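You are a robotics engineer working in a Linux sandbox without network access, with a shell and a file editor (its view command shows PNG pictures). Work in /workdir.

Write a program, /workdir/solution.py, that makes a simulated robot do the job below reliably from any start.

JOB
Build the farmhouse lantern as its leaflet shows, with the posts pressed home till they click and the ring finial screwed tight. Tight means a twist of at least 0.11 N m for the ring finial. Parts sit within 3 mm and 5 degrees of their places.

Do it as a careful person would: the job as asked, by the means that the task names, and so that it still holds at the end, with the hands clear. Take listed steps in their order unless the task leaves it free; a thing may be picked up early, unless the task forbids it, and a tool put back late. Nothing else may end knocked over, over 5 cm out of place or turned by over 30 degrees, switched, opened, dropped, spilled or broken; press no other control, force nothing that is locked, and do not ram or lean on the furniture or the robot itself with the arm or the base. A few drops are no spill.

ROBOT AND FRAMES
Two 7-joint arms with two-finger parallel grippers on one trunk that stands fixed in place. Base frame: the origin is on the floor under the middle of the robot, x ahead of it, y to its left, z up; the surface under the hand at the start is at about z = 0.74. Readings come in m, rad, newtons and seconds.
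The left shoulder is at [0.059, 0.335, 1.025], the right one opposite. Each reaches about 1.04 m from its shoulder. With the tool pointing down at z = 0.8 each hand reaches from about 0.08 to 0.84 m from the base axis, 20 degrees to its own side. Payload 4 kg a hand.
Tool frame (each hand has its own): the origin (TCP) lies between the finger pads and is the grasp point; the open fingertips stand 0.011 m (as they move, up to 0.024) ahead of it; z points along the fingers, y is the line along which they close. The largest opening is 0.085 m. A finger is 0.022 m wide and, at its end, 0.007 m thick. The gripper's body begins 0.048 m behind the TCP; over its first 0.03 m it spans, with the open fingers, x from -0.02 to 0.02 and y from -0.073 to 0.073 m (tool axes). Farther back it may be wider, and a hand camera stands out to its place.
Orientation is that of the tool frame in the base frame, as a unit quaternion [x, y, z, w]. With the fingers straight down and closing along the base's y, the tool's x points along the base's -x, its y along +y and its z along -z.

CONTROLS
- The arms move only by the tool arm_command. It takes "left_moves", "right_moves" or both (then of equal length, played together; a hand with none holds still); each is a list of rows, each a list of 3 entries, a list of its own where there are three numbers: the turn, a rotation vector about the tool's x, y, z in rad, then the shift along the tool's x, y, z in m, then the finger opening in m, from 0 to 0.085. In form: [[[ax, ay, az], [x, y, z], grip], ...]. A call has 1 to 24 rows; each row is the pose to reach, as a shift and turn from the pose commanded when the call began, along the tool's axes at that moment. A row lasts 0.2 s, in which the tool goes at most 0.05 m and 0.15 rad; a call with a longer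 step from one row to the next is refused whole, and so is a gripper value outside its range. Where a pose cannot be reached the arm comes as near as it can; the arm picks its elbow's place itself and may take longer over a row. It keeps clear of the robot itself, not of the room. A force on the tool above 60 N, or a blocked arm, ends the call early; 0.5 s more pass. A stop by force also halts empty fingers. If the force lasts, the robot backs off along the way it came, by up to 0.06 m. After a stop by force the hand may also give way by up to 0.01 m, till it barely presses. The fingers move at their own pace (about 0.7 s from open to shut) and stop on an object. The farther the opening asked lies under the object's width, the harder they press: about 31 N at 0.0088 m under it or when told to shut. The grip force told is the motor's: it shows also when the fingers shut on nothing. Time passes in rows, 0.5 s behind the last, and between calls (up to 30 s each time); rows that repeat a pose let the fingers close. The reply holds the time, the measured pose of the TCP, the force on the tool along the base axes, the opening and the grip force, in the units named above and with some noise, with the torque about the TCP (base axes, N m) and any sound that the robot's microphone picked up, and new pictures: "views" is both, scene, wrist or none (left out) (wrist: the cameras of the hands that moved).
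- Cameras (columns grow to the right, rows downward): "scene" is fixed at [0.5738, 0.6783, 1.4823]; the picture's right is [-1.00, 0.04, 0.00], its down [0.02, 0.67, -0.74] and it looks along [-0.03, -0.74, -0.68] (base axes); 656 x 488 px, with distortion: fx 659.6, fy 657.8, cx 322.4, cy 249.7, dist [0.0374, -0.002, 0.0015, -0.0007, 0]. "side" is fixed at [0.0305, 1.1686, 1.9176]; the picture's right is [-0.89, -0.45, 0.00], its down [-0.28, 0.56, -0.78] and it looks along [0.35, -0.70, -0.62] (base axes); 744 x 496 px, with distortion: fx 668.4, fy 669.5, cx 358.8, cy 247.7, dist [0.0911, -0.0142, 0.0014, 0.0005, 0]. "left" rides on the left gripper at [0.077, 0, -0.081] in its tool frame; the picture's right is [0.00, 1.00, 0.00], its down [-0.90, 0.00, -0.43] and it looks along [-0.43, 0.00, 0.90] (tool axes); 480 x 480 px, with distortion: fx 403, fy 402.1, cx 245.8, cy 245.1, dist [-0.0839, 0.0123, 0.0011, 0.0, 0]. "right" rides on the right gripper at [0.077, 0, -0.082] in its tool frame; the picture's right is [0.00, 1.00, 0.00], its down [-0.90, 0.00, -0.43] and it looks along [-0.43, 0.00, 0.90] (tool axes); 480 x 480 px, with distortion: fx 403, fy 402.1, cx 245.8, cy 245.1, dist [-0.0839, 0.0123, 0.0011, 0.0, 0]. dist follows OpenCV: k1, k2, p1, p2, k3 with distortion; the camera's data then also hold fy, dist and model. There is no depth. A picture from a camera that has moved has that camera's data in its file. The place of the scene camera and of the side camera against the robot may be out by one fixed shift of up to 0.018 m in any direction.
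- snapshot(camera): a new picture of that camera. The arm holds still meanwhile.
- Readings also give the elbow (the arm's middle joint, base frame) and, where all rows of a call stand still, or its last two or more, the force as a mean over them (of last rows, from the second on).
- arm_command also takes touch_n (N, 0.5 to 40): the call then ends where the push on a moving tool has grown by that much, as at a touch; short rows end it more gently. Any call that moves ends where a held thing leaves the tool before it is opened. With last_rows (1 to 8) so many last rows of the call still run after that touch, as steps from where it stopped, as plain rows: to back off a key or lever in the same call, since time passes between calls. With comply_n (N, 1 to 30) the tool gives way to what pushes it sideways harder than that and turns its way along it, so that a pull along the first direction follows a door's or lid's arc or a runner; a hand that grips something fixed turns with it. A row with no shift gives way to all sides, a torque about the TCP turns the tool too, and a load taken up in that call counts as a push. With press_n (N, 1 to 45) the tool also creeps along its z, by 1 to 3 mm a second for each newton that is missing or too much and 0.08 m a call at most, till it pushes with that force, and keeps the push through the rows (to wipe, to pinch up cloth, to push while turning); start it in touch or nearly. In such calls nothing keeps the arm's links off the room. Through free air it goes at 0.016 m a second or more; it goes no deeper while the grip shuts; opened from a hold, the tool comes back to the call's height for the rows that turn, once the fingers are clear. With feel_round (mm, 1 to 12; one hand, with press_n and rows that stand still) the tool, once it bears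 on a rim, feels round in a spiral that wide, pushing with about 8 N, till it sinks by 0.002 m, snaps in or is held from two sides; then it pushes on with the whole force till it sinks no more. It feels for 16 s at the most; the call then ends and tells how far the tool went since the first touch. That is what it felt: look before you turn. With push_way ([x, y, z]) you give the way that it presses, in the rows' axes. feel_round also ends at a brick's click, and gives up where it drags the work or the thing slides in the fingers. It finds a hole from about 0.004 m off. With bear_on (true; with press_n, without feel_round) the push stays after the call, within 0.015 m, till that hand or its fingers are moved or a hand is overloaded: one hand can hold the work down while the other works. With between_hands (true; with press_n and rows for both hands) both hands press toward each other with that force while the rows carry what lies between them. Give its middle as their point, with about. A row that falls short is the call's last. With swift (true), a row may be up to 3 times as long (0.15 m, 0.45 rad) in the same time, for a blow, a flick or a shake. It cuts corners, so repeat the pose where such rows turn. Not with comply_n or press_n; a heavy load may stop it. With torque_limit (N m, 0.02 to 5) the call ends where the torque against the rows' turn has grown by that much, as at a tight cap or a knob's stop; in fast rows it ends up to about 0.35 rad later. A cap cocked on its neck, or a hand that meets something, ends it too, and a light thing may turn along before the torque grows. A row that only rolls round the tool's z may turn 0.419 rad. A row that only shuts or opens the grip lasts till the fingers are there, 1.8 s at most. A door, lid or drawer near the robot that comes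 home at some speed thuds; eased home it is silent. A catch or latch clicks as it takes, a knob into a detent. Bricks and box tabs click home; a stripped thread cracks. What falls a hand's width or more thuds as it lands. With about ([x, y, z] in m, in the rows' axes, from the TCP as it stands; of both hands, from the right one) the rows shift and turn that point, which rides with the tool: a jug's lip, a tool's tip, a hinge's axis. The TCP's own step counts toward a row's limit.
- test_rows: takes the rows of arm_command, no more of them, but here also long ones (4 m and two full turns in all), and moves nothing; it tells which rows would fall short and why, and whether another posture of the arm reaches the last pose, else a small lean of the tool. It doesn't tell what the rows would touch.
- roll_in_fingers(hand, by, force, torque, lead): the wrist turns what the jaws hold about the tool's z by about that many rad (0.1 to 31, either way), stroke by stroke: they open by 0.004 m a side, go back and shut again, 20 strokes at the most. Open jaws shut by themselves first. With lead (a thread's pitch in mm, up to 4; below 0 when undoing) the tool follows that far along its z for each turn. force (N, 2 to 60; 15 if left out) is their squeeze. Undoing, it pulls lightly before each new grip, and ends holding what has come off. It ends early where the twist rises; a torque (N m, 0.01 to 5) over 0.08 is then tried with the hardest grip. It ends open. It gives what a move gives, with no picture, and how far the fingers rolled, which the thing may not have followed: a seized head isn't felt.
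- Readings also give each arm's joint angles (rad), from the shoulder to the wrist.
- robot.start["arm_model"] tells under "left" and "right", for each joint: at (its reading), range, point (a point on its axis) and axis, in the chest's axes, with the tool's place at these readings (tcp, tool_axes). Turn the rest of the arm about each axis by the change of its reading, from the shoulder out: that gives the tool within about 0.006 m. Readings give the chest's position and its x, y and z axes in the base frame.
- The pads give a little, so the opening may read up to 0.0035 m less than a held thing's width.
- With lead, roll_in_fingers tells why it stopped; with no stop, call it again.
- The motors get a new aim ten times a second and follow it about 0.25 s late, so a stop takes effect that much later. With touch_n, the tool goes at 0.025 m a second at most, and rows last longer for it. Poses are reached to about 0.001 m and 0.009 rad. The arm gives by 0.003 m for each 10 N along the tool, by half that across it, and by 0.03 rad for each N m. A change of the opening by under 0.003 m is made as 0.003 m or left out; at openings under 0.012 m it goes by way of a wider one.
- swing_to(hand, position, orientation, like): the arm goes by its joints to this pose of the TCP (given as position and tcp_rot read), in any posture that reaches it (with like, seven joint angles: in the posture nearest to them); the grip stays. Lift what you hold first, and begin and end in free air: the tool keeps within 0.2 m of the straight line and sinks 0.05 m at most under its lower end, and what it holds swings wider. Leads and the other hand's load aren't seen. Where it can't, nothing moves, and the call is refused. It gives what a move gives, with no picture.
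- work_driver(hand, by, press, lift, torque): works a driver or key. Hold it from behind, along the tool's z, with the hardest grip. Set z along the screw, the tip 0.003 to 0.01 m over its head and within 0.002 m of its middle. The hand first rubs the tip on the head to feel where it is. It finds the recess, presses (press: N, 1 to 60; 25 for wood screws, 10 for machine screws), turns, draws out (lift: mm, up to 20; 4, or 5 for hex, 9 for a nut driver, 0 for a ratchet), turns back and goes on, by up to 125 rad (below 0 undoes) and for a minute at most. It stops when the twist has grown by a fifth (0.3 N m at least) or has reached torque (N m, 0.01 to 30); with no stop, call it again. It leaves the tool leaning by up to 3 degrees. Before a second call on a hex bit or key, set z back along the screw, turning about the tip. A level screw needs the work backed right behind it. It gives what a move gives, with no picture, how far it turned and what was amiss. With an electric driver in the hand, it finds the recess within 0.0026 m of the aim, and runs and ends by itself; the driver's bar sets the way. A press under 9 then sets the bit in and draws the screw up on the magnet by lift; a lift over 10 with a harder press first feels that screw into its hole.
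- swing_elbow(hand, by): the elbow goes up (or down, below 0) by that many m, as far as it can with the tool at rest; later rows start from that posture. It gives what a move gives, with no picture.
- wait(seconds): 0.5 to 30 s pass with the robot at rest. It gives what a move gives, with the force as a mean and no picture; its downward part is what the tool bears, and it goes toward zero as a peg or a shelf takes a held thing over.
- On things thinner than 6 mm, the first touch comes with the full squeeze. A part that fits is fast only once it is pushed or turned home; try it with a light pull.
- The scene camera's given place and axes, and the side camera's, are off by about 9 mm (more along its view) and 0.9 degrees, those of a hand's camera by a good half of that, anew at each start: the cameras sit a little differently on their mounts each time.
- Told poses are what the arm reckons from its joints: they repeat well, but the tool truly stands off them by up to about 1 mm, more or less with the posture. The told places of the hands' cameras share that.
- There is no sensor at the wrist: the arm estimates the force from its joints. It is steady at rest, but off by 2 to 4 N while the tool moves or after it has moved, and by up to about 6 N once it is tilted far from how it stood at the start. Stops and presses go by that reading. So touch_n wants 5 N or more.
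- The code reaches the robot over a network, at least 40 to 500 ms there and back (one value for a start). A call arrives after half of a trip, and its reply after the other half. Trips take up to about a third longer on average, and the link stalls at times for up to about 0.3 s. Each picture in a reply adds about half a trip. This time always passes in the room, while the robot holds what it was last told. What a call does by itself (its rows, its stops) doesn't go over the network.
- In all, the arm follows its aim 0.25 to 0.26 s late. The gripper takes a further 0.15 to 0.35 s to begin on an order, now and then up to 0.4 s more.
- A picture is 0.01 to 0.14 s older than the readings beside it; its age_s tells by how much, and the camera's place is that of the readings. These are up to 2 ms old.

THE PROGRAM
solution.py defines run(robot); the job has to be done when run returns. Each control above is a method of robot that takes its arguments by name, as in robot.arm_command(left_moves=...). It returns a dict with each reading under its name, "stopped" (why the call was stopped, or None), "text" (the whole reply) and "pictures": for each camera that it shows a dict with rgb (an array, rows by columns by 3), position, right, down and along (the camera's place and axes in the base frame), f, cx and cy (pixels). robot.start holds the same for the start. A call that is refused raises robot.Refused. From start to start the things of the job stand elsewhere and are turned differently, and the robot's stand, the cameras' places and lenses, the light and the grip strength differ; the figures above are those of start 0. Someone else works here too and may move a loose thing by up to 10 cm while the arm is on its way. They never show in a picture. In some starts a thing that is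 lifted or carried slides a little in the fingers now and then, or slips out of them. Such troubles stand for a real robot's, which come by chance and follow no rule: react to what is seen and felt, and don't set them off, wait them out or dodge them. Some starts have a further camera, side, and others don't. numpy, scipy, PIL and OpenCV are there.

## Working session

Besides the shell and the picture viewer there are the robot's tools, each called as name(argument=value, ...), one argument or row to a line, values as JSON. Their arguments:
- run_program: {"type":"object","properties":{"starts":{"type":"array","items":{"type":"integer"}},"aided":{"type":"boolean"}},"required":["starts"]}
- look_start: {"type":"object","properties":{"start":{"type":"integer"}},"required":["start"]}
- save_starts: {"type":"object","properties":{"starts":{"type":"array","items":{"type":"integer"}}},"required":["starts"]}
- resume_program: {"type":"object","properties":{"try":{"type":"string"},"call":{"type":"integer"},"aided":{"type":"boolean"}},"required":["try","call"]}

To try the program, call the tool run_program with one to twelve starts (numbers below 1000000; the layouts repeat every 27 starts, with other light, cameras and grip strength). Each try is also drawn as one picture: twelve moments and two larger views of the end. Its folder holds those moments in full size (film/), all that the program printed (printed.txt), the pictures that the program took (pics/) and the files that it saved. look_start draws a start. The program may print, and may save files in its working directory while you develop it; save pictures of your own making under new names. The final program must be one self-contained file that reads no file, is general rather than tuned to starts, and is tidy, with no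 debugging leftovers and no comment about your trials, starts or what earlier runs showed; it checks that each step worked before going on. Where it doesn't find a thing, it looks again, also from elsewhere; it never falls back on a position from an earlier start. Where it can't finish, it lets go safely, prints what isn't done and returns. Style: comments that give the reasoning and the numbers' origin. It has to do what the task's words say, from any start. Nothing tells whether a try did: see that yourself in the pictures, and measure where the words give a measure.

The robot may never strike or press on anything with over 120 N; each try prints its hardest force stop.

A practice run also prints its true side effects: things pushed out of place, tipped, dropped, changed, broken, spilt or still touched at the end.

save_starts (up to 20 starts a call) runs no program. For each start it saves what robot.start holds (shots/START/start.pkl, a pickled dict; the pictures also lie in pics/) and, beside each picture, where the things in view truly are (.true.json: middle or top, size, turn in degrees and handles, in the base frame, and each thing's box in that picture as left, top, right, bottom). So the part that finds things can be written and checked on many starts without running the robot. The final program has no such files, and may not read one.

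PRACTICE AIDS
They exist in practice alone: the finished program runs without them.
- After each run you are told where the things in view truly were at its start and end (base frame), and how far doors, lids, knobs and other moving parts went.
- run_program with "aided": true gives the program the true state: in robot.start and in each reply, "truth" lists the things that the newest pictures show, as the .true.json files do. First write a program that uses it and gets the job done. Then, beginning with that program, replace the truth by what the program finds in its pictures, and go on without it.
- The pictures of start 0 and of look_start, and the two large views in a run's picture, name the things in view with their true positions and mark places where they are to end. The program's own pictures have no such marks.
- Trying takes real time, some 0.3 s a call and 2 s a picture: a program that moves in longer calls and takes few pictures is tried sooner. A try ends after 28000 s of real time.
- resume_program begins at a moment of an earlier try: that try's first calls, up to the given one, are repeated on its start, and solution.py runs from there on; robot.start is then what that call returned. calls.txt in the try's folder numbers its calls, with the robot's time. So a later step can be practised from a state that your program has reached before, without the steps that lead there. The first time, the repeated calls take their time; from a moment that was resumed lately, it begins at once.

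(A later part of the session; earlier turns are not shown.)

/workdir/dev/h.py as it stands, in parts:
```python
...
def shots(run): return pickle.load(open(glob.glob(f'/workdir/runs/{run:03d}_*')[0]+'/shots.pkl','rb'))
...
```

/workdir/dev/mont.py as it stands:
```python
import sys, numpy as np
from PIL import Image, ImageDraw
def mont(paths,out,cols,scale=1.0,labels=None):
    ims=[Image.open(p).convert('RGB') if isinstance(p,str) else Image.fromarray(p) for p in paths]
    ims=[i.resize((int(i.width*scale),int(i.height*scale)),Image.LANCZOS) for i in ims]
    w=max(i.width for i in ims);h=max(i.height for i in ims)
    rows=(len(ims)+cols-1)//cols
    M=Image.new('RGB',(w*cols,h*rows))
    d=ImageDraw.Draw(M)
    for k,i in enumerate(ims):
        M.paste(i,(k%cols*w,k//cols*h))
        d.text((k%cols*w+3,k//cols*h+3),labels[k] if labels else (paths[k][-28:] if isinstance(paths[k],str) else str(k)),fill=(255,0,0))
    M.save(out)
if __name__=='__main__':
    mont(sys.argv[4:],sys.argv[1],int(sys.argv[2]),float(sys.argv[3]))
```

```bash
cd /workdir; cat src/b_view.py; cat dev/h.py; cat dev/show.py; cat dev/show1.py
```

```text
# --------------------------------------------------------------------------------------
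# Pictures, and fitting shapes to their edges
# --------------------------------------------------------------------------------------

class Unknown:
    """A pose to be estimated, with its prior spread about and along its own axes."""

    def __init__(self, T, turn_sigma, shift_sigma):
        self.T = self.prior = np.array(T, float)
        self.sigma = np.r_[np.broadcast_to(turn_sigma, 3), np.broadcast_to(shift_sigma, 3)]
        self.spread = self.sigma


class Inverse:
    """The inverse of an Unknown, as a link in a chain of poses."""

    def __init__(self, of):
        self.of = of

    @property
    def T(self):
        return inv(self.of.T)


def matrix(link):
    return link if isinstance(link, np.ndarray) else link.T


def product(chain):
    T = np.eye(4)
    for link in chain:
        T = T @ matrix(link)
    return T


def backwards(chain):
    return [inv(k) if isinstance(k, np.ndarray) else k.of if isinstance(k, Inverse) else Inverse(k) for k in chain[::-1]]


class View:
    """One picture. chain is the camera's pose as a product of known and unknown poses; screens
    lists (solids, pose in the camera's frame) of what rides along in front of the lens."""

    def __init__(self, picture, chain, screens=()):
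        self.rgb = picture["rgb"]
        self.image = cv2.GaussianBlur(self.rgb.astype(np.float32), (0, 0), 0.6)
        self.focal = np.array([picture["f"], picture.get("fy", picture["f"])])
        self.centre = np.array([picture["cx"], picture["cy"]])
        self.dist = np.asarray(picture.get("dist", np.zeros(5)), float)
        self.size = np.array(self.rgb.shape[1::-1])
        self.chain, self.screens = list(chain), list(screens)

    @property
    def T(self):
        return product(self.chain)

    def pixels(self, points):
        """Camera frame to pixels, by OpenCV's lens model. What is behind or far aside lands far out."""
        p = np.clip(points[..., :2] / np.maximum(points[..., 2:], 1e-3), -1.5, 1.5)
        x, y = p[..., 0], p[..., 1]
        k1, k2, p1, p2, k3 = self.dist
        r2 = x * x + y * y
        radial = 1 + r2 * (k1 + r2 * (k2 + r2 * k3))
        bent = np.stack([x * radial + 2 * p1 * x * y + p2 * (r2 + 2 * x * x), y * radial + p1 * (r2 + 2 * y * y) + 2 * p2 * x * y], -1)
        return bent * self.focal + self.centre

    def project(self, points):
        return self.pixels(apply(inv(self.T), points))

    def inside(self, pixels, border=3):
        return ((pixels > border) & (pixels < self.size - 1 - border)).all(-1)

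    def on_plane(self, pixels, z):
        """The points at height z that these pixels look at."""
        K = np.array([[self.focal[0], 0, self.centre[0]], [0, self.focal[1], self.centre[1]], [0, 0, 1]])
        flat = cv2.undistortPoints(np.asarray(pixels, float).reshape(-1, 1, 2), K, self.dist)[:, 0]
        T = self.T
        rays = np.c_[flat, np.ones(len(flat))] @ T[:3, :3].T
        return T[:3, 3] + rays * ((z - T[2, 3]) / np.minimum(rays[:, 2], -1e-3))[:, None]


def sample(image, pixels):
    """Bilinear look-up for any array of pixel places."""
    flat = pixels.reshape(-1, 2).astype(np.float32)
    padded = np.pad(flat, ((0, -len(flat) % 1024), (0, 0))).reshape(-1, 1024, 2)
    values = cv2.remap(image, padded, None, cv2.INTER_LINEAR, borderMode=cv2.BORDER_REPLICATE)
    return values.reshape((-1,) + image.shape[2:])[:len(flat)].reshape(pixels.shape[:-1] + image.shape[2:])


class Sight:
    """One shape in one view. chain leads from the shape's frame to the camera's; others lists
    (solids, world pose) of the things that may stand in front of it."""

    FAINT = 2.5  # grey levels per pixel; the grain alone gives up to about 2

    def __init__(self, view, shape, chain, others=(), screens=None, weight=1.0):
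        self.view, self.shape, self.chain, self.weight = view, shape, chain, weight
        to_camera = inv(view.T)
        self.blockers = [(solids, to_camera @ T) for solids, T in others] + (view.screens if screens is None else screens)
        self.choose()

    def choose(self):
        """Keep the edge samples that can be seen from the camera."""
        M = product(self.chain)
        eye = inv(M)[:3, 3]
        s = self.shape.samples
        towards = unit(eye - s[:, :3])
        first, second = (s[:, 6:9] * towards).sum(1), (s[:, 9:12] * towards).sum(1)
        outline = (first > 0) != (second > 0)
        # A crease beside a face that is seen nearly edge-on merges with that face's far edge.
        keep = outline | ((s[:, 12] > 0) & (np.minimum(first, second) > 0.08))
        keep &= norm(np.cross(s[:, 3:6], towards)) > 0.05
        s, outline = s[keep], outline[keep]
        seen = self.view.inside(self.view.pixels(apply(M, s[:, :3])))
        self.in_front = len(s)
        for solid in self.shape.solids:
            seen[seen] = ~solid.hides(eye, s[seen, :3], -0.25 * MM)
        for solids, T in self.blockers:
            local, lens = apply(inv(T) @ M, s[:, :3]), inv(T)[:3, 3]
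            for solid in solids:
                seen[seen] = ~solid.hides(lens, local[seen], 0.8 * MM)
        self.samples, self.outline = s[seen], outline[seen]

    def geometry(self, M):
        """Pixels of the samples, their outward normals in the picture, and how many pixels a
        sample moves along that normal for a step in the camera's frame."""
        s = self.samples
        points = apply(M, s[:, :3])
        at = self.view.pixels(points)
        slope = np.stack([self.view.pixels(points + 1e-5 * axis) - at for axis in np.eye(3)], -1) / 1e-5
        along = np.einsum("nij,nj->ni", slope, s[:, 3:6] @ M[:3, :3].T)
        normal = unit(along[:, ::-1] * [1, -1])
        gain = np.einsum("ni,nij->nj", normal, slope)
        sign = np.where((gain * ((s[:, 6:9] + s[:, 9:12]) @ M[:3, :3].T)).sum(1) < 0, -1.0, 1.0)[:, None]
        self.length = norm(along) * self.shape.SPACING * MM
        return at, normal * sign, gain * sign

    def measure(self, reach):
        """For each sample, how far along its normal the picture's edge lies, and how clear that is."""
        self.at, self.normal, self.gain = self.geometry(product(self.chain))
        steps = np.arange(-reach - 1.5, reach + 1.6, 0.5)
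        line = self.at[:, None] + steps[:, None] * self.normal[:, None]
        beside = (self.normal[:, ::-1] * [1, -1])[:, None]
        profile = sum(sample(self.view.image, line + k * beside) for k in (-1, 0, 1)) / 3
        change = profile[:, 2:] - profile[:, :-2]
        strength = np.sqrt((change ** 2).mean(-1))
        if self.shape.dark:
            strength[self.outline[:, None] & (change.sum(-1) < 0)] = 0
        before, here, after = strength[:, :-2], strength[:, 1:-1], strength[:, 2:]
        peak = (here >= before) & (here > after) & (here > self.FAINT)
        offset = steps[2:-2] + 0.25 * (before - after) / np.minimum(before - 2 * here + after, -1e-6) * peak
        merit = peak * np.sqrt(here) * np.exp(-0.5 * (offset / (0.7 * reach)) ** 2)
        best = np.arange(len(merit)), merit.argmax(1)
        self.offset = offset[best]
        self.clear = np.where(merit[best] > 0, np.clip(here[best] / 12, 0, 1), 0.0)
        # Samples closer than two pixels tell the same thing, so they share one vote.
        self.vote = np.minimum(self.length / 2, 1.0)

    def matched(self, within=1.0):
        """The votes of the samples that lie on an edge, and the votes of all that should show."""
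        if not len(self.samples):
            return 0.0, 0.0
        self.measure(2.0)
        return float(self.vote @ ((np.abs(self.offset) < within) & (self.clear > 0.25))), float(self.vote.sum())


def fit(sights, unknowns, reaches=(8, 6, 4, 3, 2, 2, 1.5, 1.5)):
    """Move the unknown poses till the shapes' edges lie on the pictures' edges: robust least
    squares, with the search narrowing from round to round. Returns the share that matched."""
    # One edge is found to about 0.15 px, but its samples all err alike; 1 px for each sample
    # keeps the priors at their proper weight.
    column = {id(u): 6 * k for k, u in enumerate(unknowns)}
    prior = np.concatenate([u.sigma for u in unknowns]) ** -2
    for number, reach in enumerate(reaches):
        rows, offsets, weights = [np.zeros((0, len(prior)))], [np.zeros(0)], [np.zeros(0)]
        for sight in sights:
            if number in (2, 4):
                sight.choose()
            if not len(sight.samples):
                continue
            sight.measure(reach)
            row = np.zeros((len(sight.samples), len(prior)))
            for k, link in enumerate(sight.chain):
                inverted = isinstance(link, Inverse)
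                start = column.get(id(link.of if inverted else link))
                if start is not None:
                    cut = k if inverted else k + 1
                    gain = sight.gain @ product(sight.chain[:cut])[:3, :3]
                    points = apply(product(sight.chain[cut:]), sight.samples[:, :3])
                    row[:, start:start + 6] += np.c_[np.cross(points, gain), gain] * (-1 if inverted else 1)
            rows.append(row)
            offsets.append(sight.offset)
            weights.append(sight.clear * sight.vote * sight.weight)
        J, r, w = np.vstack(rows), np.concatenate(offsets), np.concatenate(weights)
        away = np.concatenate([to_six(inv(u.prior) @ u.T) for u in unknowns])
        step = np.zeros(len(prior))
        for scale in (0.8, 0.5, 0.3, 0.25):
            robust = w / (1 + ((r - J @ step) / (scale * reach)) ** 2) ** 2
            H = J.T @ (J * robust[:, None]) + np.diag(prior)
            step = np.linalg.solve(H, J.T @ (robust * r) - prior * away)
        spread = np.sqrt(np.diag(np.linalg.inv(H)))
        for k, u in enumerate(unknowns):
            u.T = u.T @ from_six(step[6 * k:6 * k + 6])
            u.spread = spread[6 * k:6 * k + 6]
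    hits, total = np.sum([sight.matched() for sight in sights], 0)
    return hits / max(total, 1.0)
import sys,pickle,glob,time
import numpy as np
np.set_printoptions(precision=2,suppress=True,linewidth=170)
for _f in sorted(glob.glob('/workdir/src/[a-z]_*.py')): exec(compile(open(_f).read(),_f,'exec'),globals())
from PIL import Image
def shots(run): return pickle.load(open(glob.glob(f'/workdir/runs/{run:03d}_*')[0]+'/shots.pkl','rb'))
def told(pic):
    u,_,v=np.linalg.svd(np.c_[pic['right'],pic['down'],pic['along']]); return pose(u@v,pic['position'])
def toolT(st,h): return pose(Rotation.from_quat(st[h+'_tcp_rot']).as_matrix(),st[h+'_position'])
def six(T): s=to_six(T); return np.r_[s[:3]/DEG,s[3:]/MM]
def draw(view,sights,scale=3,crop=None,gamma=0.8):
    im=(255*(view.rgb/255.)**gamma).astype(np.uint8)
    im=cv2.resize(im,None,fx=scale,fy=scale,interpolation=cv2.INTER_CUBIC)
    pts=[]
    for s in sights:
        if s.view is not view or not len(s.samples): continue
        s.measure(2.0)
        for a,o,c in zip(s.at,s.offset,s.clear):
            col=(0,255,0) if abs(o)<1 and c>0.25 else (255,0,0)
            cv2.circle(im,tuple(np.round(((a+0.5)*scale-0.5)*16).astype(int)),14,col,-1,cv2.LINE_AA,4)
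        pts.append(s.at)
    if crop=='auto' and pts:
        p=np.vstack(pts);lo=np.maximum(p.min(0)-12,0).astype(int);hi=(p.max(0)+12).astype(int);crop=(lo[0],lo[1],hi[0],hi[1])
    if crop and crop!='auto': im=im[crop[1]*scale:crop[3]*scale,crop[0]*scale:crop[2]*scale]
    return im
def save(ims,cols=None,path='/workdir/tmp/a.png',maxw=1900):
    cols=cols or len(ims); rows=[]
    for k in range(0,len(ims),cols):
        r=ims[k:k+cols];H=max(o.shape[0] for o in r)
        rows.append(np.hstack([np.pad(o,((0,H-o.shape[0]+2),(0,2),(0,0))) for o in r]))
    W=max(r.shape[1] for r in rows)
    M=np.vstack([np.pad(r,((0,0),(0,W-r.shape[1]),(0,0))) for r in rows])
    f=min(1,maxw/M.shape[1],1500/M.shape[0])
    if f<1: M=cv2.resize(M,None,fx=f,fy=f,interpolation=cv2.INTER_AREA)
    Image.fromarray(M).save(path)
def fitshape(make,params,free,sights,unknowns,rounds=3):
    """alternate: pose fit, then joint linear step on shape parameters (mm)"""
    for it in range(rounds):
        sh=make(**params)
        mine=[s for s in sights if getattr(s,'mine',False)]
        for s in mine: s.shape=sh; s.choose()
        fit(sights,unknowns,(4,3,2,2) if it==0 else (2,1.5,1.5))
        ders=[]
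        for f in free:
            for e in (1e-3,-1e-3):
                s2=make(**{**params,f:params[f]+e})
                if len(s2.samples)==len(sh.samples): ders.append((s2.samples[:,:3]-sh.samples[:,:3])/e);break
        key={tuple(r):i for i,r in enumerate(np.round(sh.samples,7))}
        col={id(u):6*k for k,u in enumerate(unknowns)};n=6*len(unknowns)
        Js,rs,ws=[],[],[]
        for s in sights:
            if not len(s.samples): continue
            s.measure(3.0 if it<rounds-1 else 2.0);row=np.zeros((len(s.samples),n+len(free)))
            for k,link in enumerate(s.chain):
                iv=isinstance(link,Inverse);st=col.get(id(link.of if iv else link))
                if st is not None:
                    cut=k if iv else k+1
                    g=s.gain@product(s.chain[:cut])[:3,:3];p=apply(product(s.chain[cut:]),s.samples[:,:3])
                    row[:,st:st+6]+=np.c_[np.cross(p,g),g]*(-1 if iv else 1)
            if s in mine:
                idx=[key[tuple(r)] for r in np.round(s.samples,7)];g=s.gain@product(s.chain)[:3,:3]
                for j,d in enumerate(ders): row[:,n+j]=(g*d[idx]).sum(1)
            Js.append(row);rs.append(s.offset);ws.append(s.clear*s.vote)
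        J,r,w=np.vstack(Js),np.concatenate(rs),np.concatenate(ws)
        prior=np.r_[np.concatenate([u.sigma for u in unknowns])**-2,np.full(len(free),0.3)]
        away=np.r_[np.concatenate([to_six(inv(u.prior)@u.T) for u in unknowns]),np.zeros(len(free))]
        step=np.zeros(len(prior))
        for sc in (3,2,1,0.7):
            rb=w/(1+((r-J@step)/sc)**2)**2;H=J.T@(J*rb[:,None])+np.diag(prior);step=np.linalg.solve(H,J.T@(rb*r)-prior*away)
        sp=np.sqrt(np.diag(np.linalg.inv(H)))
        for k,u in enumerate(unknowns): u.T=u.T@from_six(step[6*k:6*k+6])
        for j,f in enumerate(free): params[f]+=step[n+j]
    sh=make(**params)
    for s in mine: s.shape=sh; s.choose()
    print({f:(round(float(params[f]),2),round(float(sp[n+j]),2)) for j,f in enumerate(free)},'medres',np.median(np.abs((r-J@step)[w>0.2])).round(3))
    return params
MOUNT0=pose(np.array([[0,1,0],[-0.9026,0,-0.4305],[-0.4305,0,0.9026]]).T,[0.0769,0,-0.0815])
def toolof(st,h,pic): return pose(told(pic)[:3,:3]@MOUNT0[:3,:3].T,st[h+'_position'])
import sys,pickle,numpy as np
sys.path.insert(0,'/workdir/dev')
from mont import mont
S=pickle.load(open(sys.argv[1]+'/shots.pkl','rb'))
idx=eval(sys.argv[2]);cols=int(sys.argv[3]);sc=float(sys.argv[4]);rot=len(sys.argv)>5
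ims=[list(S[i][3]['pictures'].values())[0]['rgb'] for i in idx]
if rot: ims=[np.ascontiguousarray(i[::-1,::-1]) for i in ims]
mont(ims,'/workdir/tmp/a.png',cols,sc,[f'{i} {S[i][0]}' for i in idx])
import sys,pickle,numpy as np,cv2
from PIL import Image
# usage: run idx x0 y0 x1 y1 scale [more crops...]
S=pickle.load(open(sys.argv[1]+'/shots.pkl','rb'))
outs=[]
for a in sys.argv[2:]:
    i,x0,y0,x1,y1,sc=[int(v) for v in a.split(',')]
    im=list(S[i][3]['pictures'].values())[0]['rgb'][y0:y1,x0:x1]
    im=(255*(im/255.)**0.7).astype(np.uint8)
    outs.append(cv2.resize(im,None,fx=sc,fy=sc,interpolation=cv2.INTER_CUBIC))
H=max(o.shape[0] for o in outs)
Image.fromarray(np.hstack([np.pad(o,((0,H-o.shape[0]),(0,4),(0,0))) for o in outs])).save('/workdir/tmp/a.png')
```

```bash
cd /workdir; tail -n 60 solution.py; python3 - <<'E'
import pickle
S=pickle.load(open('runs/009_start21/shots.pkl','rb'))
print([(i,s[0],s[1]) for i,s in enumerate(S)])
E
cat dev/t1.py | head -40; cat dev/t3.py
```

```text
    def view(s,target,dist,yaw,lean):
        T=tool([0,0,0],yaw,lean); R=T[:3,:3]
        T[:3,3]=np.array(target)-R@CAMA*dist-R@MOUNT[s.h]; return T
    def look(s,target,dist,yaw,lean,name=None,**kw):
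        s.go(s.view(target,dist,yaw,lean),hold=1,**kw); return s.snap(name)
    def snap(s,name=None): return s.rig.snap(s.h,name)
def tip(w): return 0.024-(0.057-np.sqrt(0.057**2-(w/2-0.006)**2))
def up(T,d): return shift(0,0,d)@T
def Rz(a): return turn(Z*a)[:3,:3]
def Ry(a): return turn(Y*a)[:3,:3]
SIGN={'left':np.array([-1,1,1,1,1,1,1]),'right':np.array([1,1,-1,1,-1,1,-1])}
def ik(h,T,sw=0.0,flip=1):
    S=np.array([0.06,0.33 if h=='left' else -0.33,1.0248]);W=T[:3,3]-0.3095*T[:3,2];d=norm(W-S);n=(W-S)/d
    a=(0.4208**2-0.3144**2+d*d)/(2*d);r=np.sqrt(max(0.4208**2-a*a,1e-6))
    upv=unit(Z-n*n[2]);side=np.cross(upv,n)*(1 if h=='left' else -1)
    E=S+a*n+r*(np.cos(sw)*upv+np.sin(sw)*side)
    u=unit(E-S);t1=heading(u);t2=np.arccos(u[2]);R=Rz(t1)@Ry(t2)
    f=R.T@unit(W-E);t3=heading(f);t4=np.arccos(f[2]);R=R@Rz(t3)@Ry(t4)
    M=R.T@T[:3,:3]@Rz(np.pi);t5=heading(M[:,2]*flip);t6=flip*np.arccos(M[2,2]);t7=heading(((Rz(t5)@Ry(t6)).T@M)[:,0])
    return np.array([t1,t2,t3,t4,t5,t6,t7])*SIGN[h],E
def swingto(A,T,sw=0.0,flip=1):
    q,E=ik(A.h,T,sw*DEG,flip);t0=A.rig.last['t']
    try: r=A.rig.call('swing_to',hand=A.h,position=T[:3,3],orientation=Rotation.from_matrix(T[:3,:3]).as_quat(),like=q)
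    except Exception as e: print('REFUSED',e,q);return
    D=to_six(inv(T)@A.T)
    print('swing dt',round(r['t']-t0,1),'dq',np.round(r[A.h+'_joint angles']-q,2),'q',np.round(q,2),'err',np.round(D[:3]/DEG,1),np.round(D[3:]*1000,1),r['stopped'] or '',[l for l in r['text'].split('\n') if not l.startswith(('left_','right_','chest','t:','left joints','right joints','truth','hardest','stops so'))] or '')
Arm.swing=swingto
def run(robot):
    G=Rig(robot);L,R=G.L,G.R;L.g=0.04
    B=np.array([0.61,-0.015,0.773])
    R.swing(tool([0.55,-0.28,1.0],0,0))
    R.swing(R.view(B+[0,0,0.08],0.28,60,75),-15)
    L.swing(tool([0.6,0.05,1.0],0,10))
    for k,(sx,sy,lean) in enumerate([(1,-1,15),(1,1,0),(-1,1,10),(-1,-1,10)]):
        T=tool([0.61+sx*0.052,-0.015+sy*0.052,0.904],0,lean)@shift(0,0,-0.0238)
        L.go(up(T,0.03),g=0.013);L.go(up(T,0.008))
        L.rel([0,0,-0.02],n=8,touch_n=6);L.say('touch');R.snap('press')
        way=L.T[:3,:3].T@[0,0,-1]
        if k==0:
            for j in range(12):
                r=L.rel([0,0,-0.003],n=1,hold=1);L.say('push')
                if G.last['left_force'][2]>30 or 'heard' in r['text']: break
        else:
            r=L.cmd([[[0,0,0],[0,0,0],L.g]]*8,press_n=30,push_way=way);L.say('press')
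        L.rel([0,0,0.04]);print(G.tr('corner post'))
    R.snap('posts');print(G.tr('corner post'),G.tr('lantern base'))
    L.swing(tool([0.6,0.25,1.02],0,10))
    # panels
    for k,(x,dx,dy,yaw,lean,pyaw) in enumerate([(0.525,1,0,-90,25,-90),(0.59,-1,0,-90,0,-90),(0.655,0,-1,-90,20,0),(0.72,0,1,-90,10,0)]):
        T=tool([x,0.305,0.878],-90,lean)@shift(0,0,-0.004)
        L.swing(up(T,0.06));L.grip(0.035);L.snap('panel rack')
        L.go(T);L.grip(0.0);L.go(up(T,0.04));L.say('lifted');L.snap('held panel');print(G.tr('cross panel'))
        L.go(shift(-0.03,0,0.17)@T)
        T=tool([0.61+dx*0.052,-0.015+dy*0.052,0.878+0.024],pyaw,lean)@shift(0,0,-0.004)
        L.swing(up(T,0.155));L.go(up(T,0.136),hold=2);L.say('above');L.snap('panel above');R.snap('panel side')
        L.rel([0,0,-0.14],n=20,touch_n=6);L.say('touch');print(G.tr('cross panel'))
        if L.T[2,3]>T[2,3]+0.005:
            R.snap('stuck');break
        L.grip(0.03);L.go(up(L.T,0.06));R.snap('panel in');print(G.tr('cross panel'))
    dump()
[(0, 'press', 'right'), (1, 'press', 'right'), (2, 'press', 'right'), (3, 'press', 'right'), (4, 'posts', 'right'), (5, 'panel rack', 'left'), (6, 'held panel', 'left'), (7, 'panel above', 'left'), (8, 'panel side', 'right'), (9, 'panel in', 'right'), (10, 'panel rack', 'left'), (11, 'held panel', 'left'), (12, 'panel above', 'left'), (13, 'panel side', 'right'), (14, 'panel in', 'right'), (15, 'panel rack', 'left'), (16, 'held panel', 'left'), (17, 'panel above', 'left'), (18, 'panel side', 'right'), (19, 'panel in', 'right'), (20, 'panel rack', 'left'), (21, 'held panel', 'left'), (22, 'panel above', 'left'), (23, 'panel side', 'right'), (24, 'panel in', 'right')]
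exec(open('/workdir/dev/h.py').read())
def mkbase(half=68,at=52,sock=6.3,rec=28,th=24):
    s=Shape(); s.loft(rectangle(half,half,-th),rectangle(half,half,0),'high')
    for a in(-1,1):
        for b in(-1,1): s.loft(rectangle(sock,sock,-10,a*at,b*at),rectangle(sock,sock,0,a*at,b*at),'high',hole=True)
    s.loft(circle(rec,-10,count=48),circle(rec,0,count=48),'high',hole=True)
    return s
if __name__=='__main__':
  S=shots(6)
  for h in ('right','left'):
    eye=Unknown(np.eye(4),0.6*DEG,6*MM); B=Unknown(shift(0.61,-0.015,0.773),3*DEG,10*MM)
    V=[];E=[]
    for n,c,st,r in S:
        if n=='cal' and c==h:
            e=Unknown(np.eye(4),0.03*DEG,0.3*MM);E.append(e)
            V.append(View(r['pictures'][c],[told(r['pictures'][c]),e,eye]))
    sh=mkbase();SS=[Sight(v,sh,backwards(v.chain)+[B]) for v in V]
    for s in SS: s.mine=True
    t=time.time()
    print(fit(SS,[eye,B]+E,(16,12,8,6,4,3,2,2)),time.time()-t)
    fitshape(mkbase,dict(half=68,at=52,sock=6.3,rec=28),['half','at','sock','rec'],SS,[eye,B]+E)
    print(h,'eye',six(eye.T),'B',six(inv(B.prior)@B.T))
    for e,s in zip(E,SS): print('   ',six(e.T),s.matched())
  save([draw(V[i],SS,2) for i in (2,8)])
exec(open('/workdir/dev/h.py').read())
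exec(open('/workdir/dev/t1.py').read().split('\n',1)[1].split("if __name__")[0])
def mkfing(w=85,tip=11,hw=11,ln=37.5,th=7.3,x0=0,y0=0):
    s=Shape(dark=True)
    for sg in(-1,1):
        i,o=sg*w/2+y0,sg*(w/2+th)+y0
        s.edge((hw+x0,i,tip),(-hw+x0+3,i,tip),Z,-sg*Y)
        s.edge((-hw+x0,i,tip-3),(-hw+x0,i,tip-ln),-X,-sg*Y)
        s.edge((hw+x0,o,tip-3),(hw+x0,o,tip-ln),X,sg*Y)
        s.edge((hw+x0,i+sg*1,tip),(hw+x0,o,tip),X,Z)
        s.edge((hw+x0,i+sg*2,tip-ln),(hw+x0,o,tip-ln),X,-Z)
    return s
S=shots(6);out=[]
for h in ('right','left'):
    eye=Unknown(MOUNT0,0.6*DEG,6*MM); B=Unknown(shift(0.61,-0.015,0.773),3*DEG,10*MM)
    V=[];E=[]
    for n,c,st,r in S:
        if n=='cal' and c==h:
            e=Unknown(np.eye(4),0.03*DEG,0.3*MM);E.append(e)
            V.append(View(r['pictures'][c],[toolof(st,c,r['pictures'][c]),e,eye]))
    sh=mkbase(sock=6.4,rec=27.8);SS=[Sight(v,sh,backwards(v.chain)+[B]) for v in V]
    print(fit(SS,[eye,B]+E,(16,12,8,6,4,3,2,2)))
    print(h,'eye',six(inv(MOUNT0)@eye.T),'B',six(inv(B.prior)@B.T),'e',np.std([six(e.T) for e in E],0))
    pickle.dump(eye.T,open(f'/workdir/tmp/eye6{h}.pkl','wb'))
    for n,c,st,r in S:
        if n.startswith('finger') and c==h and st[h+'_opening']>0.005:
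            w=st[h+'_opening']*1000
            v=View(r['pictures'][c],[eye.T]);u=Unknown(np.eye(4),1e-6,1e-6)
            p=dict(w=w,tip=24-(57-np.sqrt(57**2-(w/2-6)**2)),hw=11,ln=37.5,th=7.0,x0=0,y0=0)
            s=Sight(v,mkfing(**p),[inv(eye.T),u]);s.mine=True
            print(w,end=' ');fitshape(mkfing,p,['w','tip','ln','th','x0','y0'],[s],[u],5)
            if w>80 or 35<w<45: out.append(draw(v,[s],2,(0,280,480,480)))
save(out,2)
```

```bash
cd /workdir; python3 dev/show.py runs/009_start21 "range(12)" 4 0.95; ls runs/009_start21; tail -n 5 runs/009_start21/calls.txt | cut -c1-200
```

```text
calls.txt
film
film.png
pics
printed.txt
shots.pkl
solution.py
270 427.9 s snapshot
271 434.5 s arm_command
272 435.9 s arm_command
273 436.9 s arm_command
274 437.1 s snapshot
```

View /workdir/tmp/a.png

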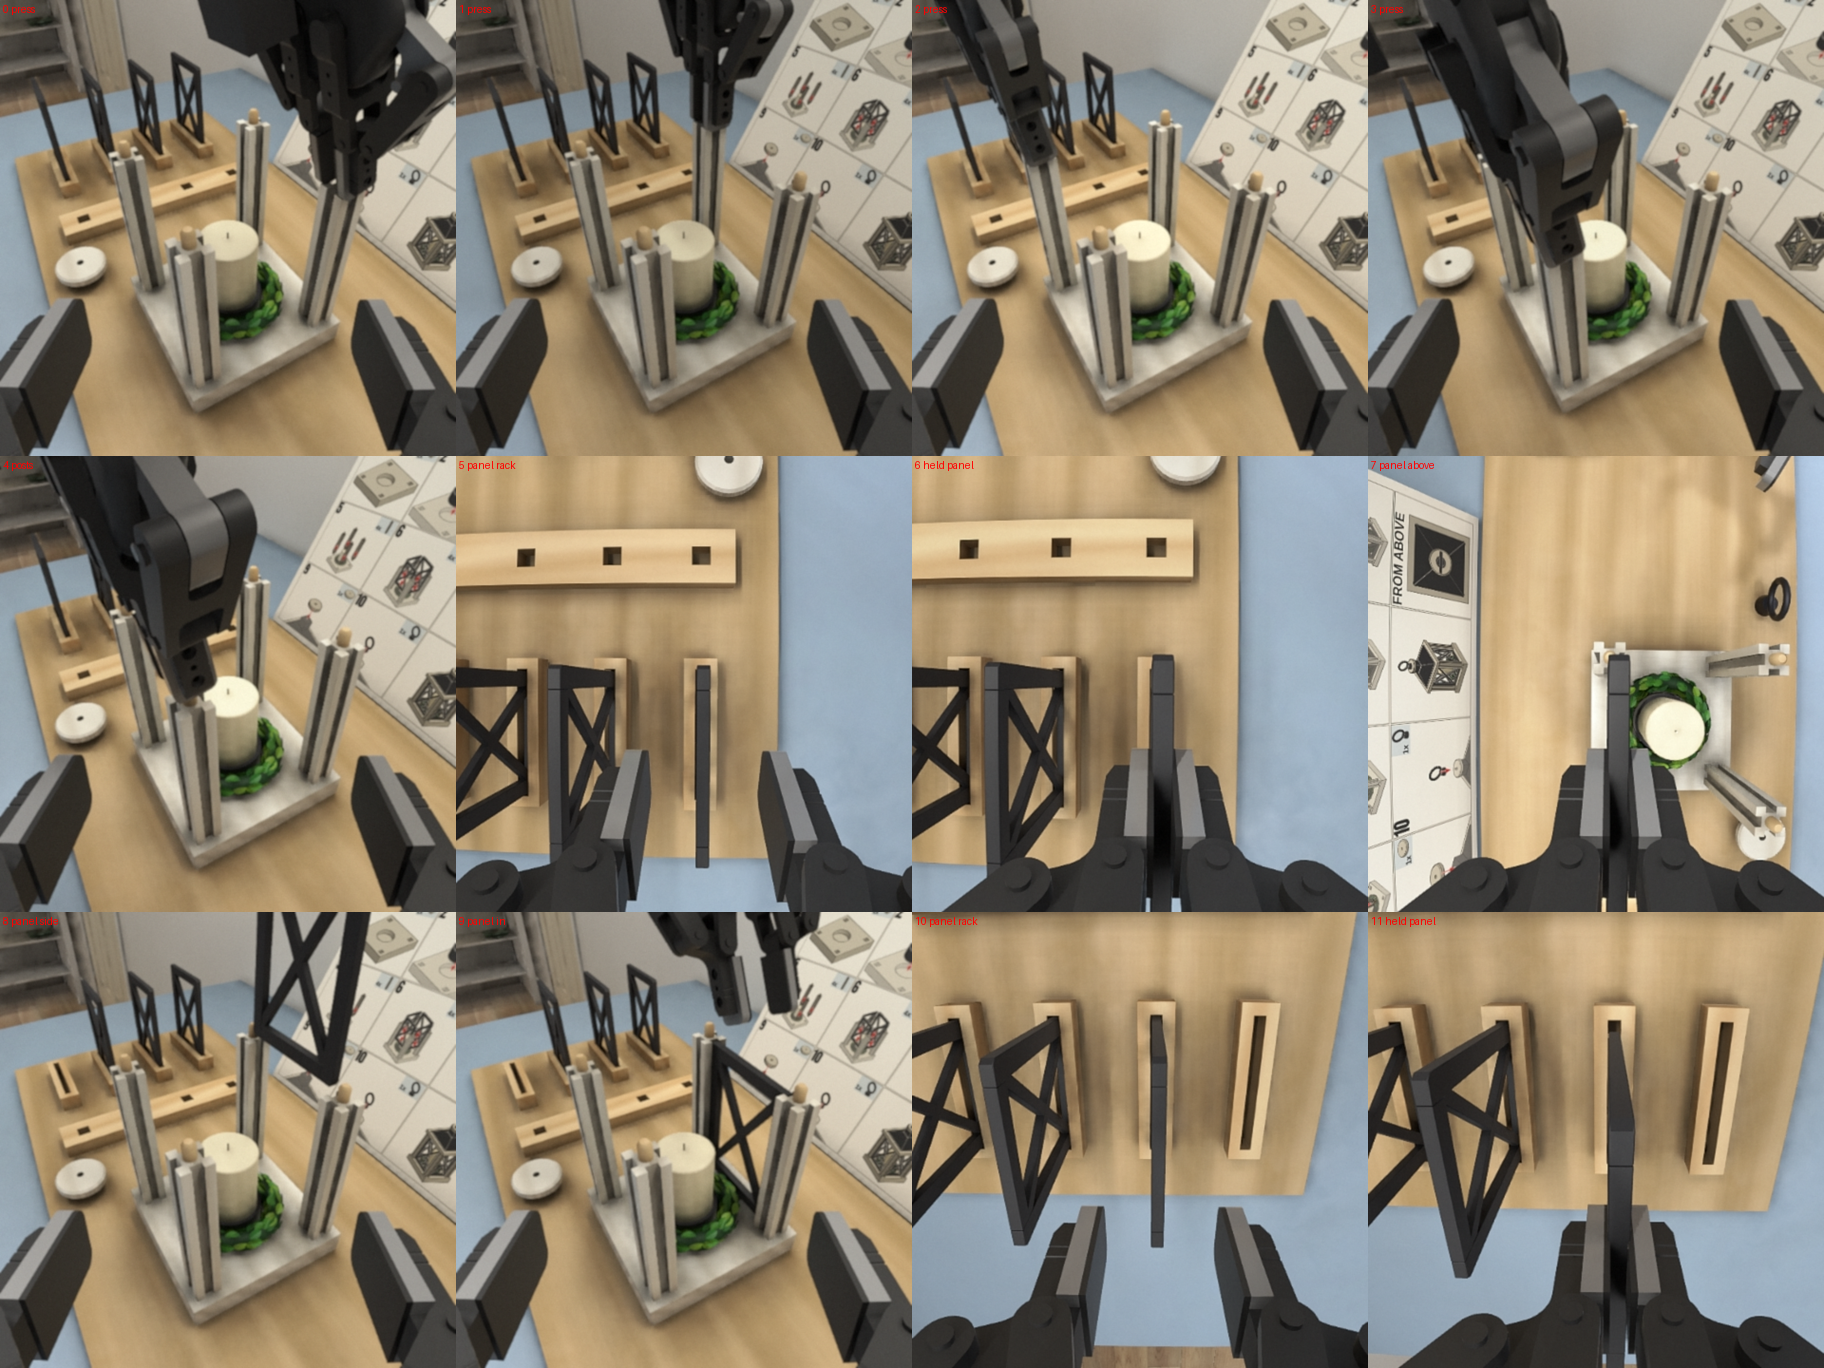

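```bash
cd /workdir; python3 - <<'E'
import pickle
for r in ('005_start0','007_start21','008_start21','006_start21'):
    S=pickle.load(open(f'runs/{r}/shots.pkl','rb'))
    print(r,[(i,s[0],s[1][0]) for i,s in enumerate(S)])
L=pickle.load(open('dev/layouts.pkl','rb'))
print(type(L)); 
for s in (0,21):
    print(s); 
    for k in (L[s] if isinstance(L[s],list) else L[s].items()): print('  ',k)
E
python3 dev/show.py runs/005_start0 "range(len(S))" 7 0.56
```

```text
005_start0 [(0, 'leaf0', 'r'), (1, 'leaf1', 'r'), (2, 'leaf2', 'r'), (3, 'leaf3', 'r'), (4, 'leafb', 'r'), (5, 'leafb', 'r'), (6, 'base', 'r'), (7, 'finial', 'r'), (8, 'wreath', 'r'), (9, 'holder', 'r'), (10, 'roof', 'r'), (11, 'frame', 'r'), (12, 'post', 'l'), (13, 'post', 'l'), (14, 'panel', 'l'), (15, 'panel', 'l'), (16, 'post', 'l'), (17, 'disc', 'l')]
007_start21 [(0, 'holder', 'r'), (1, 'holder', 'r'), (2, 'holder', 'r'), (3, 'finial', 'r'), (4, 'finial', 'r'), (5, 'finial', 'r'), (6, 'wreath', 'r'), (7, 'wreath', 'r'), (8, 'wreath', 'r'), (9, 'candle', 'r'), (10, 'candle', 'r'), (11, 'candle', 'r'), (12, 'frame', 'r'), (13, 'frame', 'r'), (14, 'frame', 'r'), (15, 'roof', 'r'), (16, 'roof', 'r'), (17, 'roof', 'r'), (18, 'held holder', 'r'), (19, 'holder above', 'r'), (20, 'holder in', 'r'), (21, 'held wreath', 'r'), (22, 'wreath above', 'r'), (23, 'wreath side', 'l'), (24, 'wreath side', 'l'), (25, 'wreath in', 'r'), (26, 'wreath side', 'l'), (27, 'held candle', 'r'), (28, 'candle above', 'r'), (29, 'candle side', 'l'), (30, 'candle side', 'l'), (31, 'candle in', 'r')]
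008_start21 [(0, 'post rack', 'l'), (1, 'held post', 'l'), (2, 'post above', 'l'), (3, 'post side', 'r'), (4, 'post touch', 'r'), (5, 'post in', 'r'), (6, 'held post', 'l'), (7, 'post above', 'l'), (8, 'post side', 'r'), (9, 'post in', 'r'), (10, 'held post', 'l'), (11, 'post above', 'l'), (12, 'post side', 'r'), (13, 'post in', 'r'), (14, 'held post', 'l'), (15, 'post above', 'l'), (16, 'post side', 'r'), (17, 'post in', 'r')]
006_start21 [(0, 'cal', 'r'), (1, 'cal', 'r'), (2, 'cal', 'r'), (3, 'cal', 'r'), (4, 'cal', 'r'), (5, 'cal', 'r'), (6, 'cal', 'r'), (7, 'cal', 'r'), (8, 'cal', 'r'), (9, 'finger0.085', 'r'), (10, 'finger0.07', 'r'), (11, 'finger0.055', 'r'), (12, 'finger0.04', 'r'), (13, 'finger0.025', 'r'), (14, 'finger0.012', 'r'), (15, 'finger0', 'r'), (16, 'cal', 'l'), (17, 'cal', 'l'), (18, 'cal', 'l'), (19, 'cal', 'l'), (20, 'cal', 'l'), (21, 'cal', 'l'), (22, 'cal', 'l'), (23, 'cal', 'l'), (24, 'cal', 'l'), (25, 'finger0.085', 'l'), (26, 'finger0.07', 'l'), (27, 'finger0.055', 'l'), (28, 'finger0.04', 'l'), (29, 'finger0.025', 'l'), (30, 'finger0.012', 'l'), (31, 'finger0', 'l'), (32, 'hand', 'r'), (33, 'hand', 'r'), (34, 'hand', 'r'), (35, 'hand', 'r')]
<class 'dict'>
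0
   ('boxwood candle ring', [{'name': 'boxwood candle ring', 'centre': [0.68, -0.255, 0.757], 'size': [0.092, 0.088, 0.016], 'yaw': -90.0, 'tilt': 0, 'foot_top_z': [0.749, 0.765], 'box': [93, 264, 182, 342]}])
   ('candle holder', [{'name': 'candle holder', 'centre': [0.534, -0.257, 0.762], 'size': [0.054, 0.054, 0.026], 'yaw': 81.0, 'tilt': 0, 'foot_top_z': [0.749, 0.775], 'box': [79, 136, 149, 204]}])
   ('corner post', [{'name': 'corner post', 'centre': [0.575, 0.125, 0.83], 'size': [0.02, 0.02, 0.152], 'yaw': -90.0, 'tilt': 0, 'foot_top_z': [0.754, 0.906]}, {'name': 'corner post', 'centre': [0.64, 0.125, 0.83], 'size': [0.02, 0.02, 0.152], 'yaw': -90.0, 'tilt': 0, 'foot_top_z': [0.754, 0.906], 'box': [494, 265, 500, 286]}, {'name': 'corner post', 'centre': [0.705, 0.125, 0.83], 'size': [0.02, 0.02, 0.152], 'yaw': -90.0, 'tilt': 0, 'foot_top_z': [0.754, 0.906], 'box': [478, 317, 499, 357]}, {'name': 'corner post', 'centre': [0.77, 0.125, 0.83], 'size': [0.02, 0.02, 0.152], 'yaw': -90.0, 'tilt': 0, 'foot_top_z': [0.754, 0.906], 'box': [462, 362, 498, 426]}])
   ('cross panel', [{'name': 'cross panel', 'centre': [0.575, 0.255, 0.813], 'size': [0.091, 0.006, 0.129], 'yaw': -90.0, 'tilt': 0, 'foot_top_z': [0.749, 0.878]}, {'name': 'cross panel', 'centre': [0.64, 0.255, 0.813], 'size': [0.091, 0.006, 0.129], 'yaw': -90.0, 'tilt': 0, 'foot_top_z': [0.749, 0.878]}, {'name': 'cross panel', 'centre': [0.705, 0.255, 0.813], 'size': [0.091, 0.006, 0.129], 'yaw': -90.0, 'tilt': 0, 'foot_top_z': [0.749, 0.878]}, {'name': 'cross panel', 'centre': [0.77, 0.255, 0.813], 'size': [0.091, 0.006, 0.129], 'yaw': -90.0, 'tilt': 0, 'foot_top_z': [0.749, 0.878]}])
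   ('lantern base', [{'name': 'lantern base', 'centre': [0.66, -0.065, 0.761], 'size': [0.136, 0.136, 0.024], 'yaw': -90.0, 'tilt': 0, 'foot_top_z': [0.749, 0.773], 'box': [254, 224, 401, 350]}])
   ('lantern roof', [{'name': 'lantern roof', 'centre': [0.561, -0.389, 0.79], 'size': [0.112, 0.112, 0.083], 'yaw': 15.0, 'tilt': 0, 'foot_top_z': [0.749, 0.832], 'box': [-8, 122, 64, 257]}])
   ('pillar candle', [{'name': 'pillar candle', 'centre': [0.789, -0.156, 0.788], 'size': [0.047, 0.047, 0.079], 'yaw': 70.0, 'tilt': 0, 'foot_top_z': [0.749, 0.828], 'box': [209, 363, 255, 446]}])
   ('ring finial', [{'name': 'ring finial', 'centre': [0.659, -0.176, 0.756], 'size': [0.045, 0.022, 0.055], 'yaw': -23.0, 'tilt': 99, 'foot_top_z': [0.741, 0.771], 'box': [188, 266, 241, 307]}])
   ('roof disc', [{'name': 'roof disc', 'centre': [0.555, 0.053, 0.762], 'size': [0.05, 0.05, 0.01], 'yaw': -90.0, 'tilt': 0, 'foot_top_z': [0.757, 0.767], 'box': [428, 164, 484, 218]}])
   ('top frame', [{'name': 'top frame', 'centre': [0.833, -0.427, 0.757], 'size': [0.136, 0.136, 0.012], 'yaw': 83.0, 'tilt': 8, 'foot_top_z': [0.74, 0.774], 'box': [-7, 366, 80, 445]}])
21
   ('boxwood candle ring', [{'name': 'boxwood candle ring', 'centre': [0.652, -0.201, 0.757], 'size': [0.092, 0.088, 0.016], 'yaw': -96.0, 'tilt': 0, 'foot_top_z': [0.749, 0.765], 'box': [150, 290, 229, 358]}])
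   ('candle holder', [{'name': 'candle holder', 'centre': [0.52, -0.205, 0.762], 'size': [0.054, 0.054, 0.026], 'yaw': -90.0, 'tilt': 0, 'foot_top_z': [0.749, 0.775], 'box': [148, 195, 205, 253]}])
   ('corner post', [{'name': 'corner post', 'centre': [0.525, 0.175, 0.83], 'size': [0.02, 0.02, 0.152], 'yaw': -90.0, 'tilt': 0, 'foot_top_z': [0.754, 0.906]}, {'name': 'corner post', 'centre': [0.59, 0.175, 0.83], 'size': [0.02, 0.02, 0.152], 'yaw': -90.0, 'tilt': 0, 'foot_top_z': [0.754, 0.906]}, {'name': 'corner post', 'centre': [0.655, 0.175, 0.83], 'size': [0.02, 0.02, 0.152], 'yaw': -90.0, 'tilt': 0, 'foot_top_z': [0.754, 0.906], 'box': [494, 324, 499, 342]}, {'name': 'corner post', 'centre': [0.72, 0.175, 0.83], 'size': [0.02, 0.02, 0.152], 'yaw': -90.0, 'tilt': 0, 'foot_top_z': [0.754, 0.906], 'box': [479, 365, 498, 402]}])
   ('cross panel', [{'name': 'cross panel', 'centre': [0.525, 0.305, 0.813], 'size': [0.091, 0.006, 0.129], 'yaw': -90.0, 'tilt': 0, 'foot_top_z': [0.749, 0.878]}, {'name': 'cross panel', 'centre': [0.59, 0.305, 0.813], 'size': [0.091, 0.006, 0.129], 'yaw': -90.0, 'tilt': 0, 'foot_top_z': [0.749, 0.878]}, {'name': 'cross panel', 'centre': [0.655, 0.305, 0.813], 'size': [0.091, 0.006, 0.129], 'yaw': -90.0, 'tilt': 0, 'foot_top_z': [0.749, 0.878]}, {'name': 'cross panel', 'centre': [0.72, 0.305, 0.813], 'size': [0.091, 0.006, 0.129], 'yaw': -90.0, 'tilt': 0, 'foot_top_z': [0.749, 0.878]}])
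   ('lantern base', [{'name': 'lantern base', 'centre': [0.61, -0.015, 0.761], 'size': [0.136, 0.136, 0.024], 'yaw': -90.0, 'tilt': 0, 'foot_top_z': [0.749, 0.773], 'box': [288, 239, 428, 352]}])
   ('lantern roof', [{'name': 'lantern roof', 'centre': [0.497, -0.375, 0.79], 'size': [0.112, 0.112, 0.083], 'yaw': -155.0, 'tilt': 0, 'foot_top_z': [0.749, 0.832], 'box': [-8, 127, 89, 267]}])
   ('pillar candle', [{'name': 'pillar candle', 'centre': [0.758, -0.207, 0.788], 'size': [0.047, 0.047, 0.079], 'yaw': 4.0, 'tilt': 0, 'foot_top_z': [0.749, 0.828], 'box': [163, 374, 209, 449]}])
   ('ring finial', [{'name': 'ring finial', 'centre': [0.5, -0.133, 0.776], 'size': [0.045, 0.022, 0.055], 'yaw': -90.0, 'tilt': 0, 'foot_top_z': [0.749, 0.804], 'box': [226, 191, 270, 223]}])
   ('roof disc', [{'name': 'roof disc', 'centre': [0.505, 0.103, 0.762], 'size': [0.05, 0.05, 0.01], 'yaw': -90.0, 'tilt': 0, 'foot_top_z': [0.757, 0.767], 'box': [452, 187, 500, 235]}])
   ('top frame', [{'name': 'top frame', 'centre': [0.743, -0.419, 0.759], 'size': [0.136, 0.136, 0.012], 'yaw': -161.0, 'tilt': 5, 'foot_top_z': [0.746, 0.772], 'box': [-8, 327, 100, 411]}])
```

View /workdir/tmp/a.png

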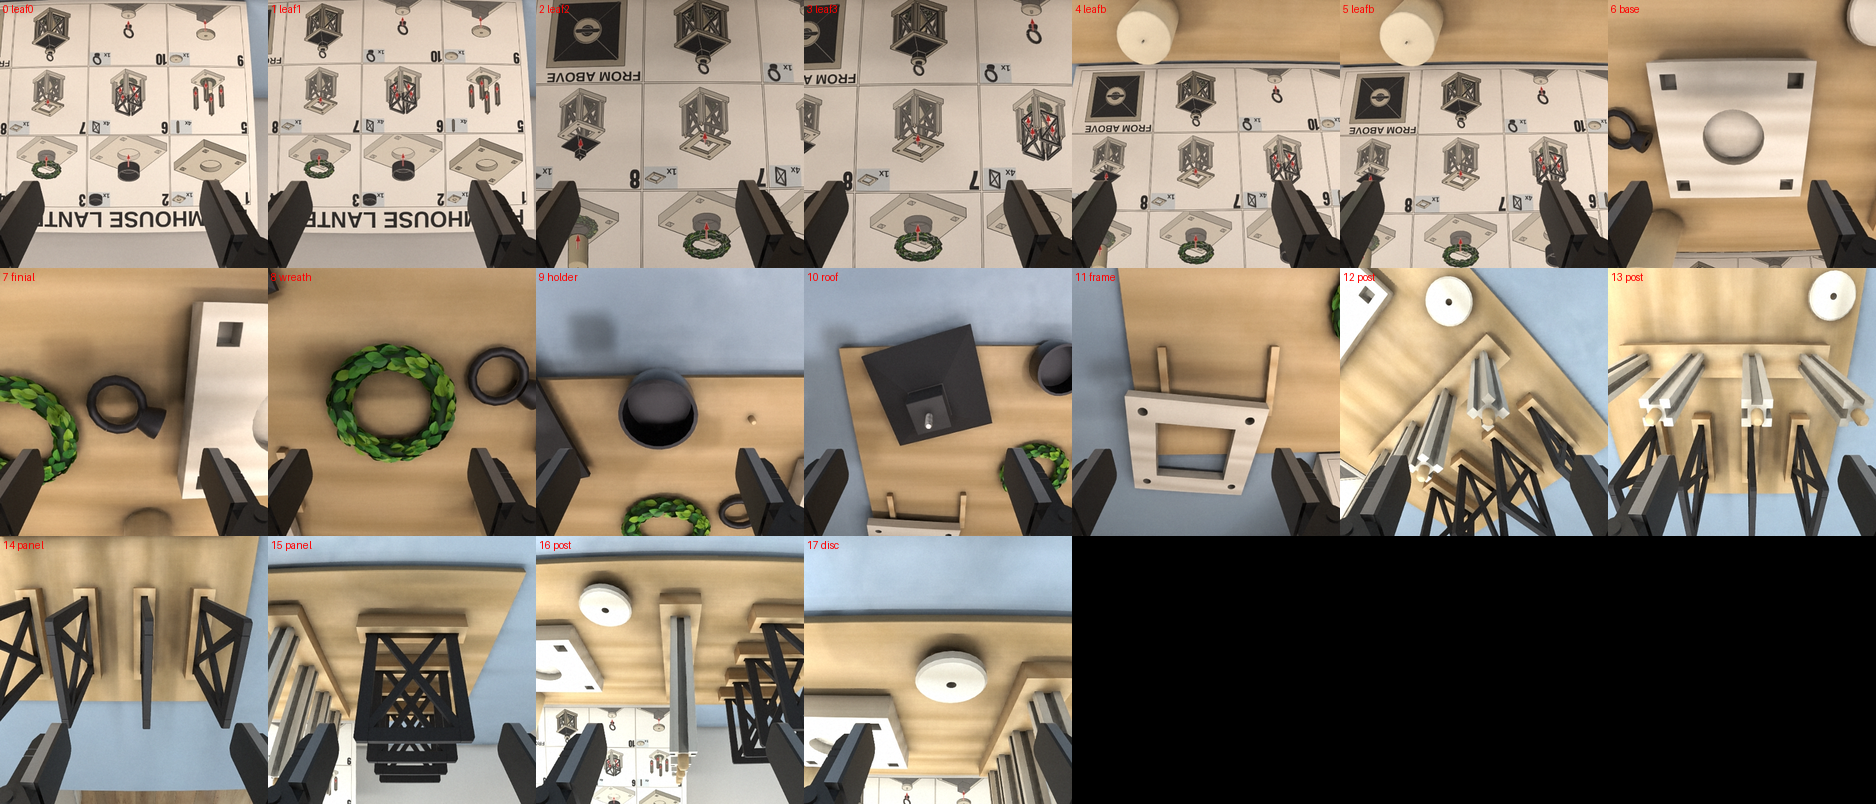

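```bash
cd /workdir; python3 dev/show.py runs/007_start21 "[3,4,5,12,13,14,15,16,17,0,1,2]" 4 0.95
```

```text
(no output)
```

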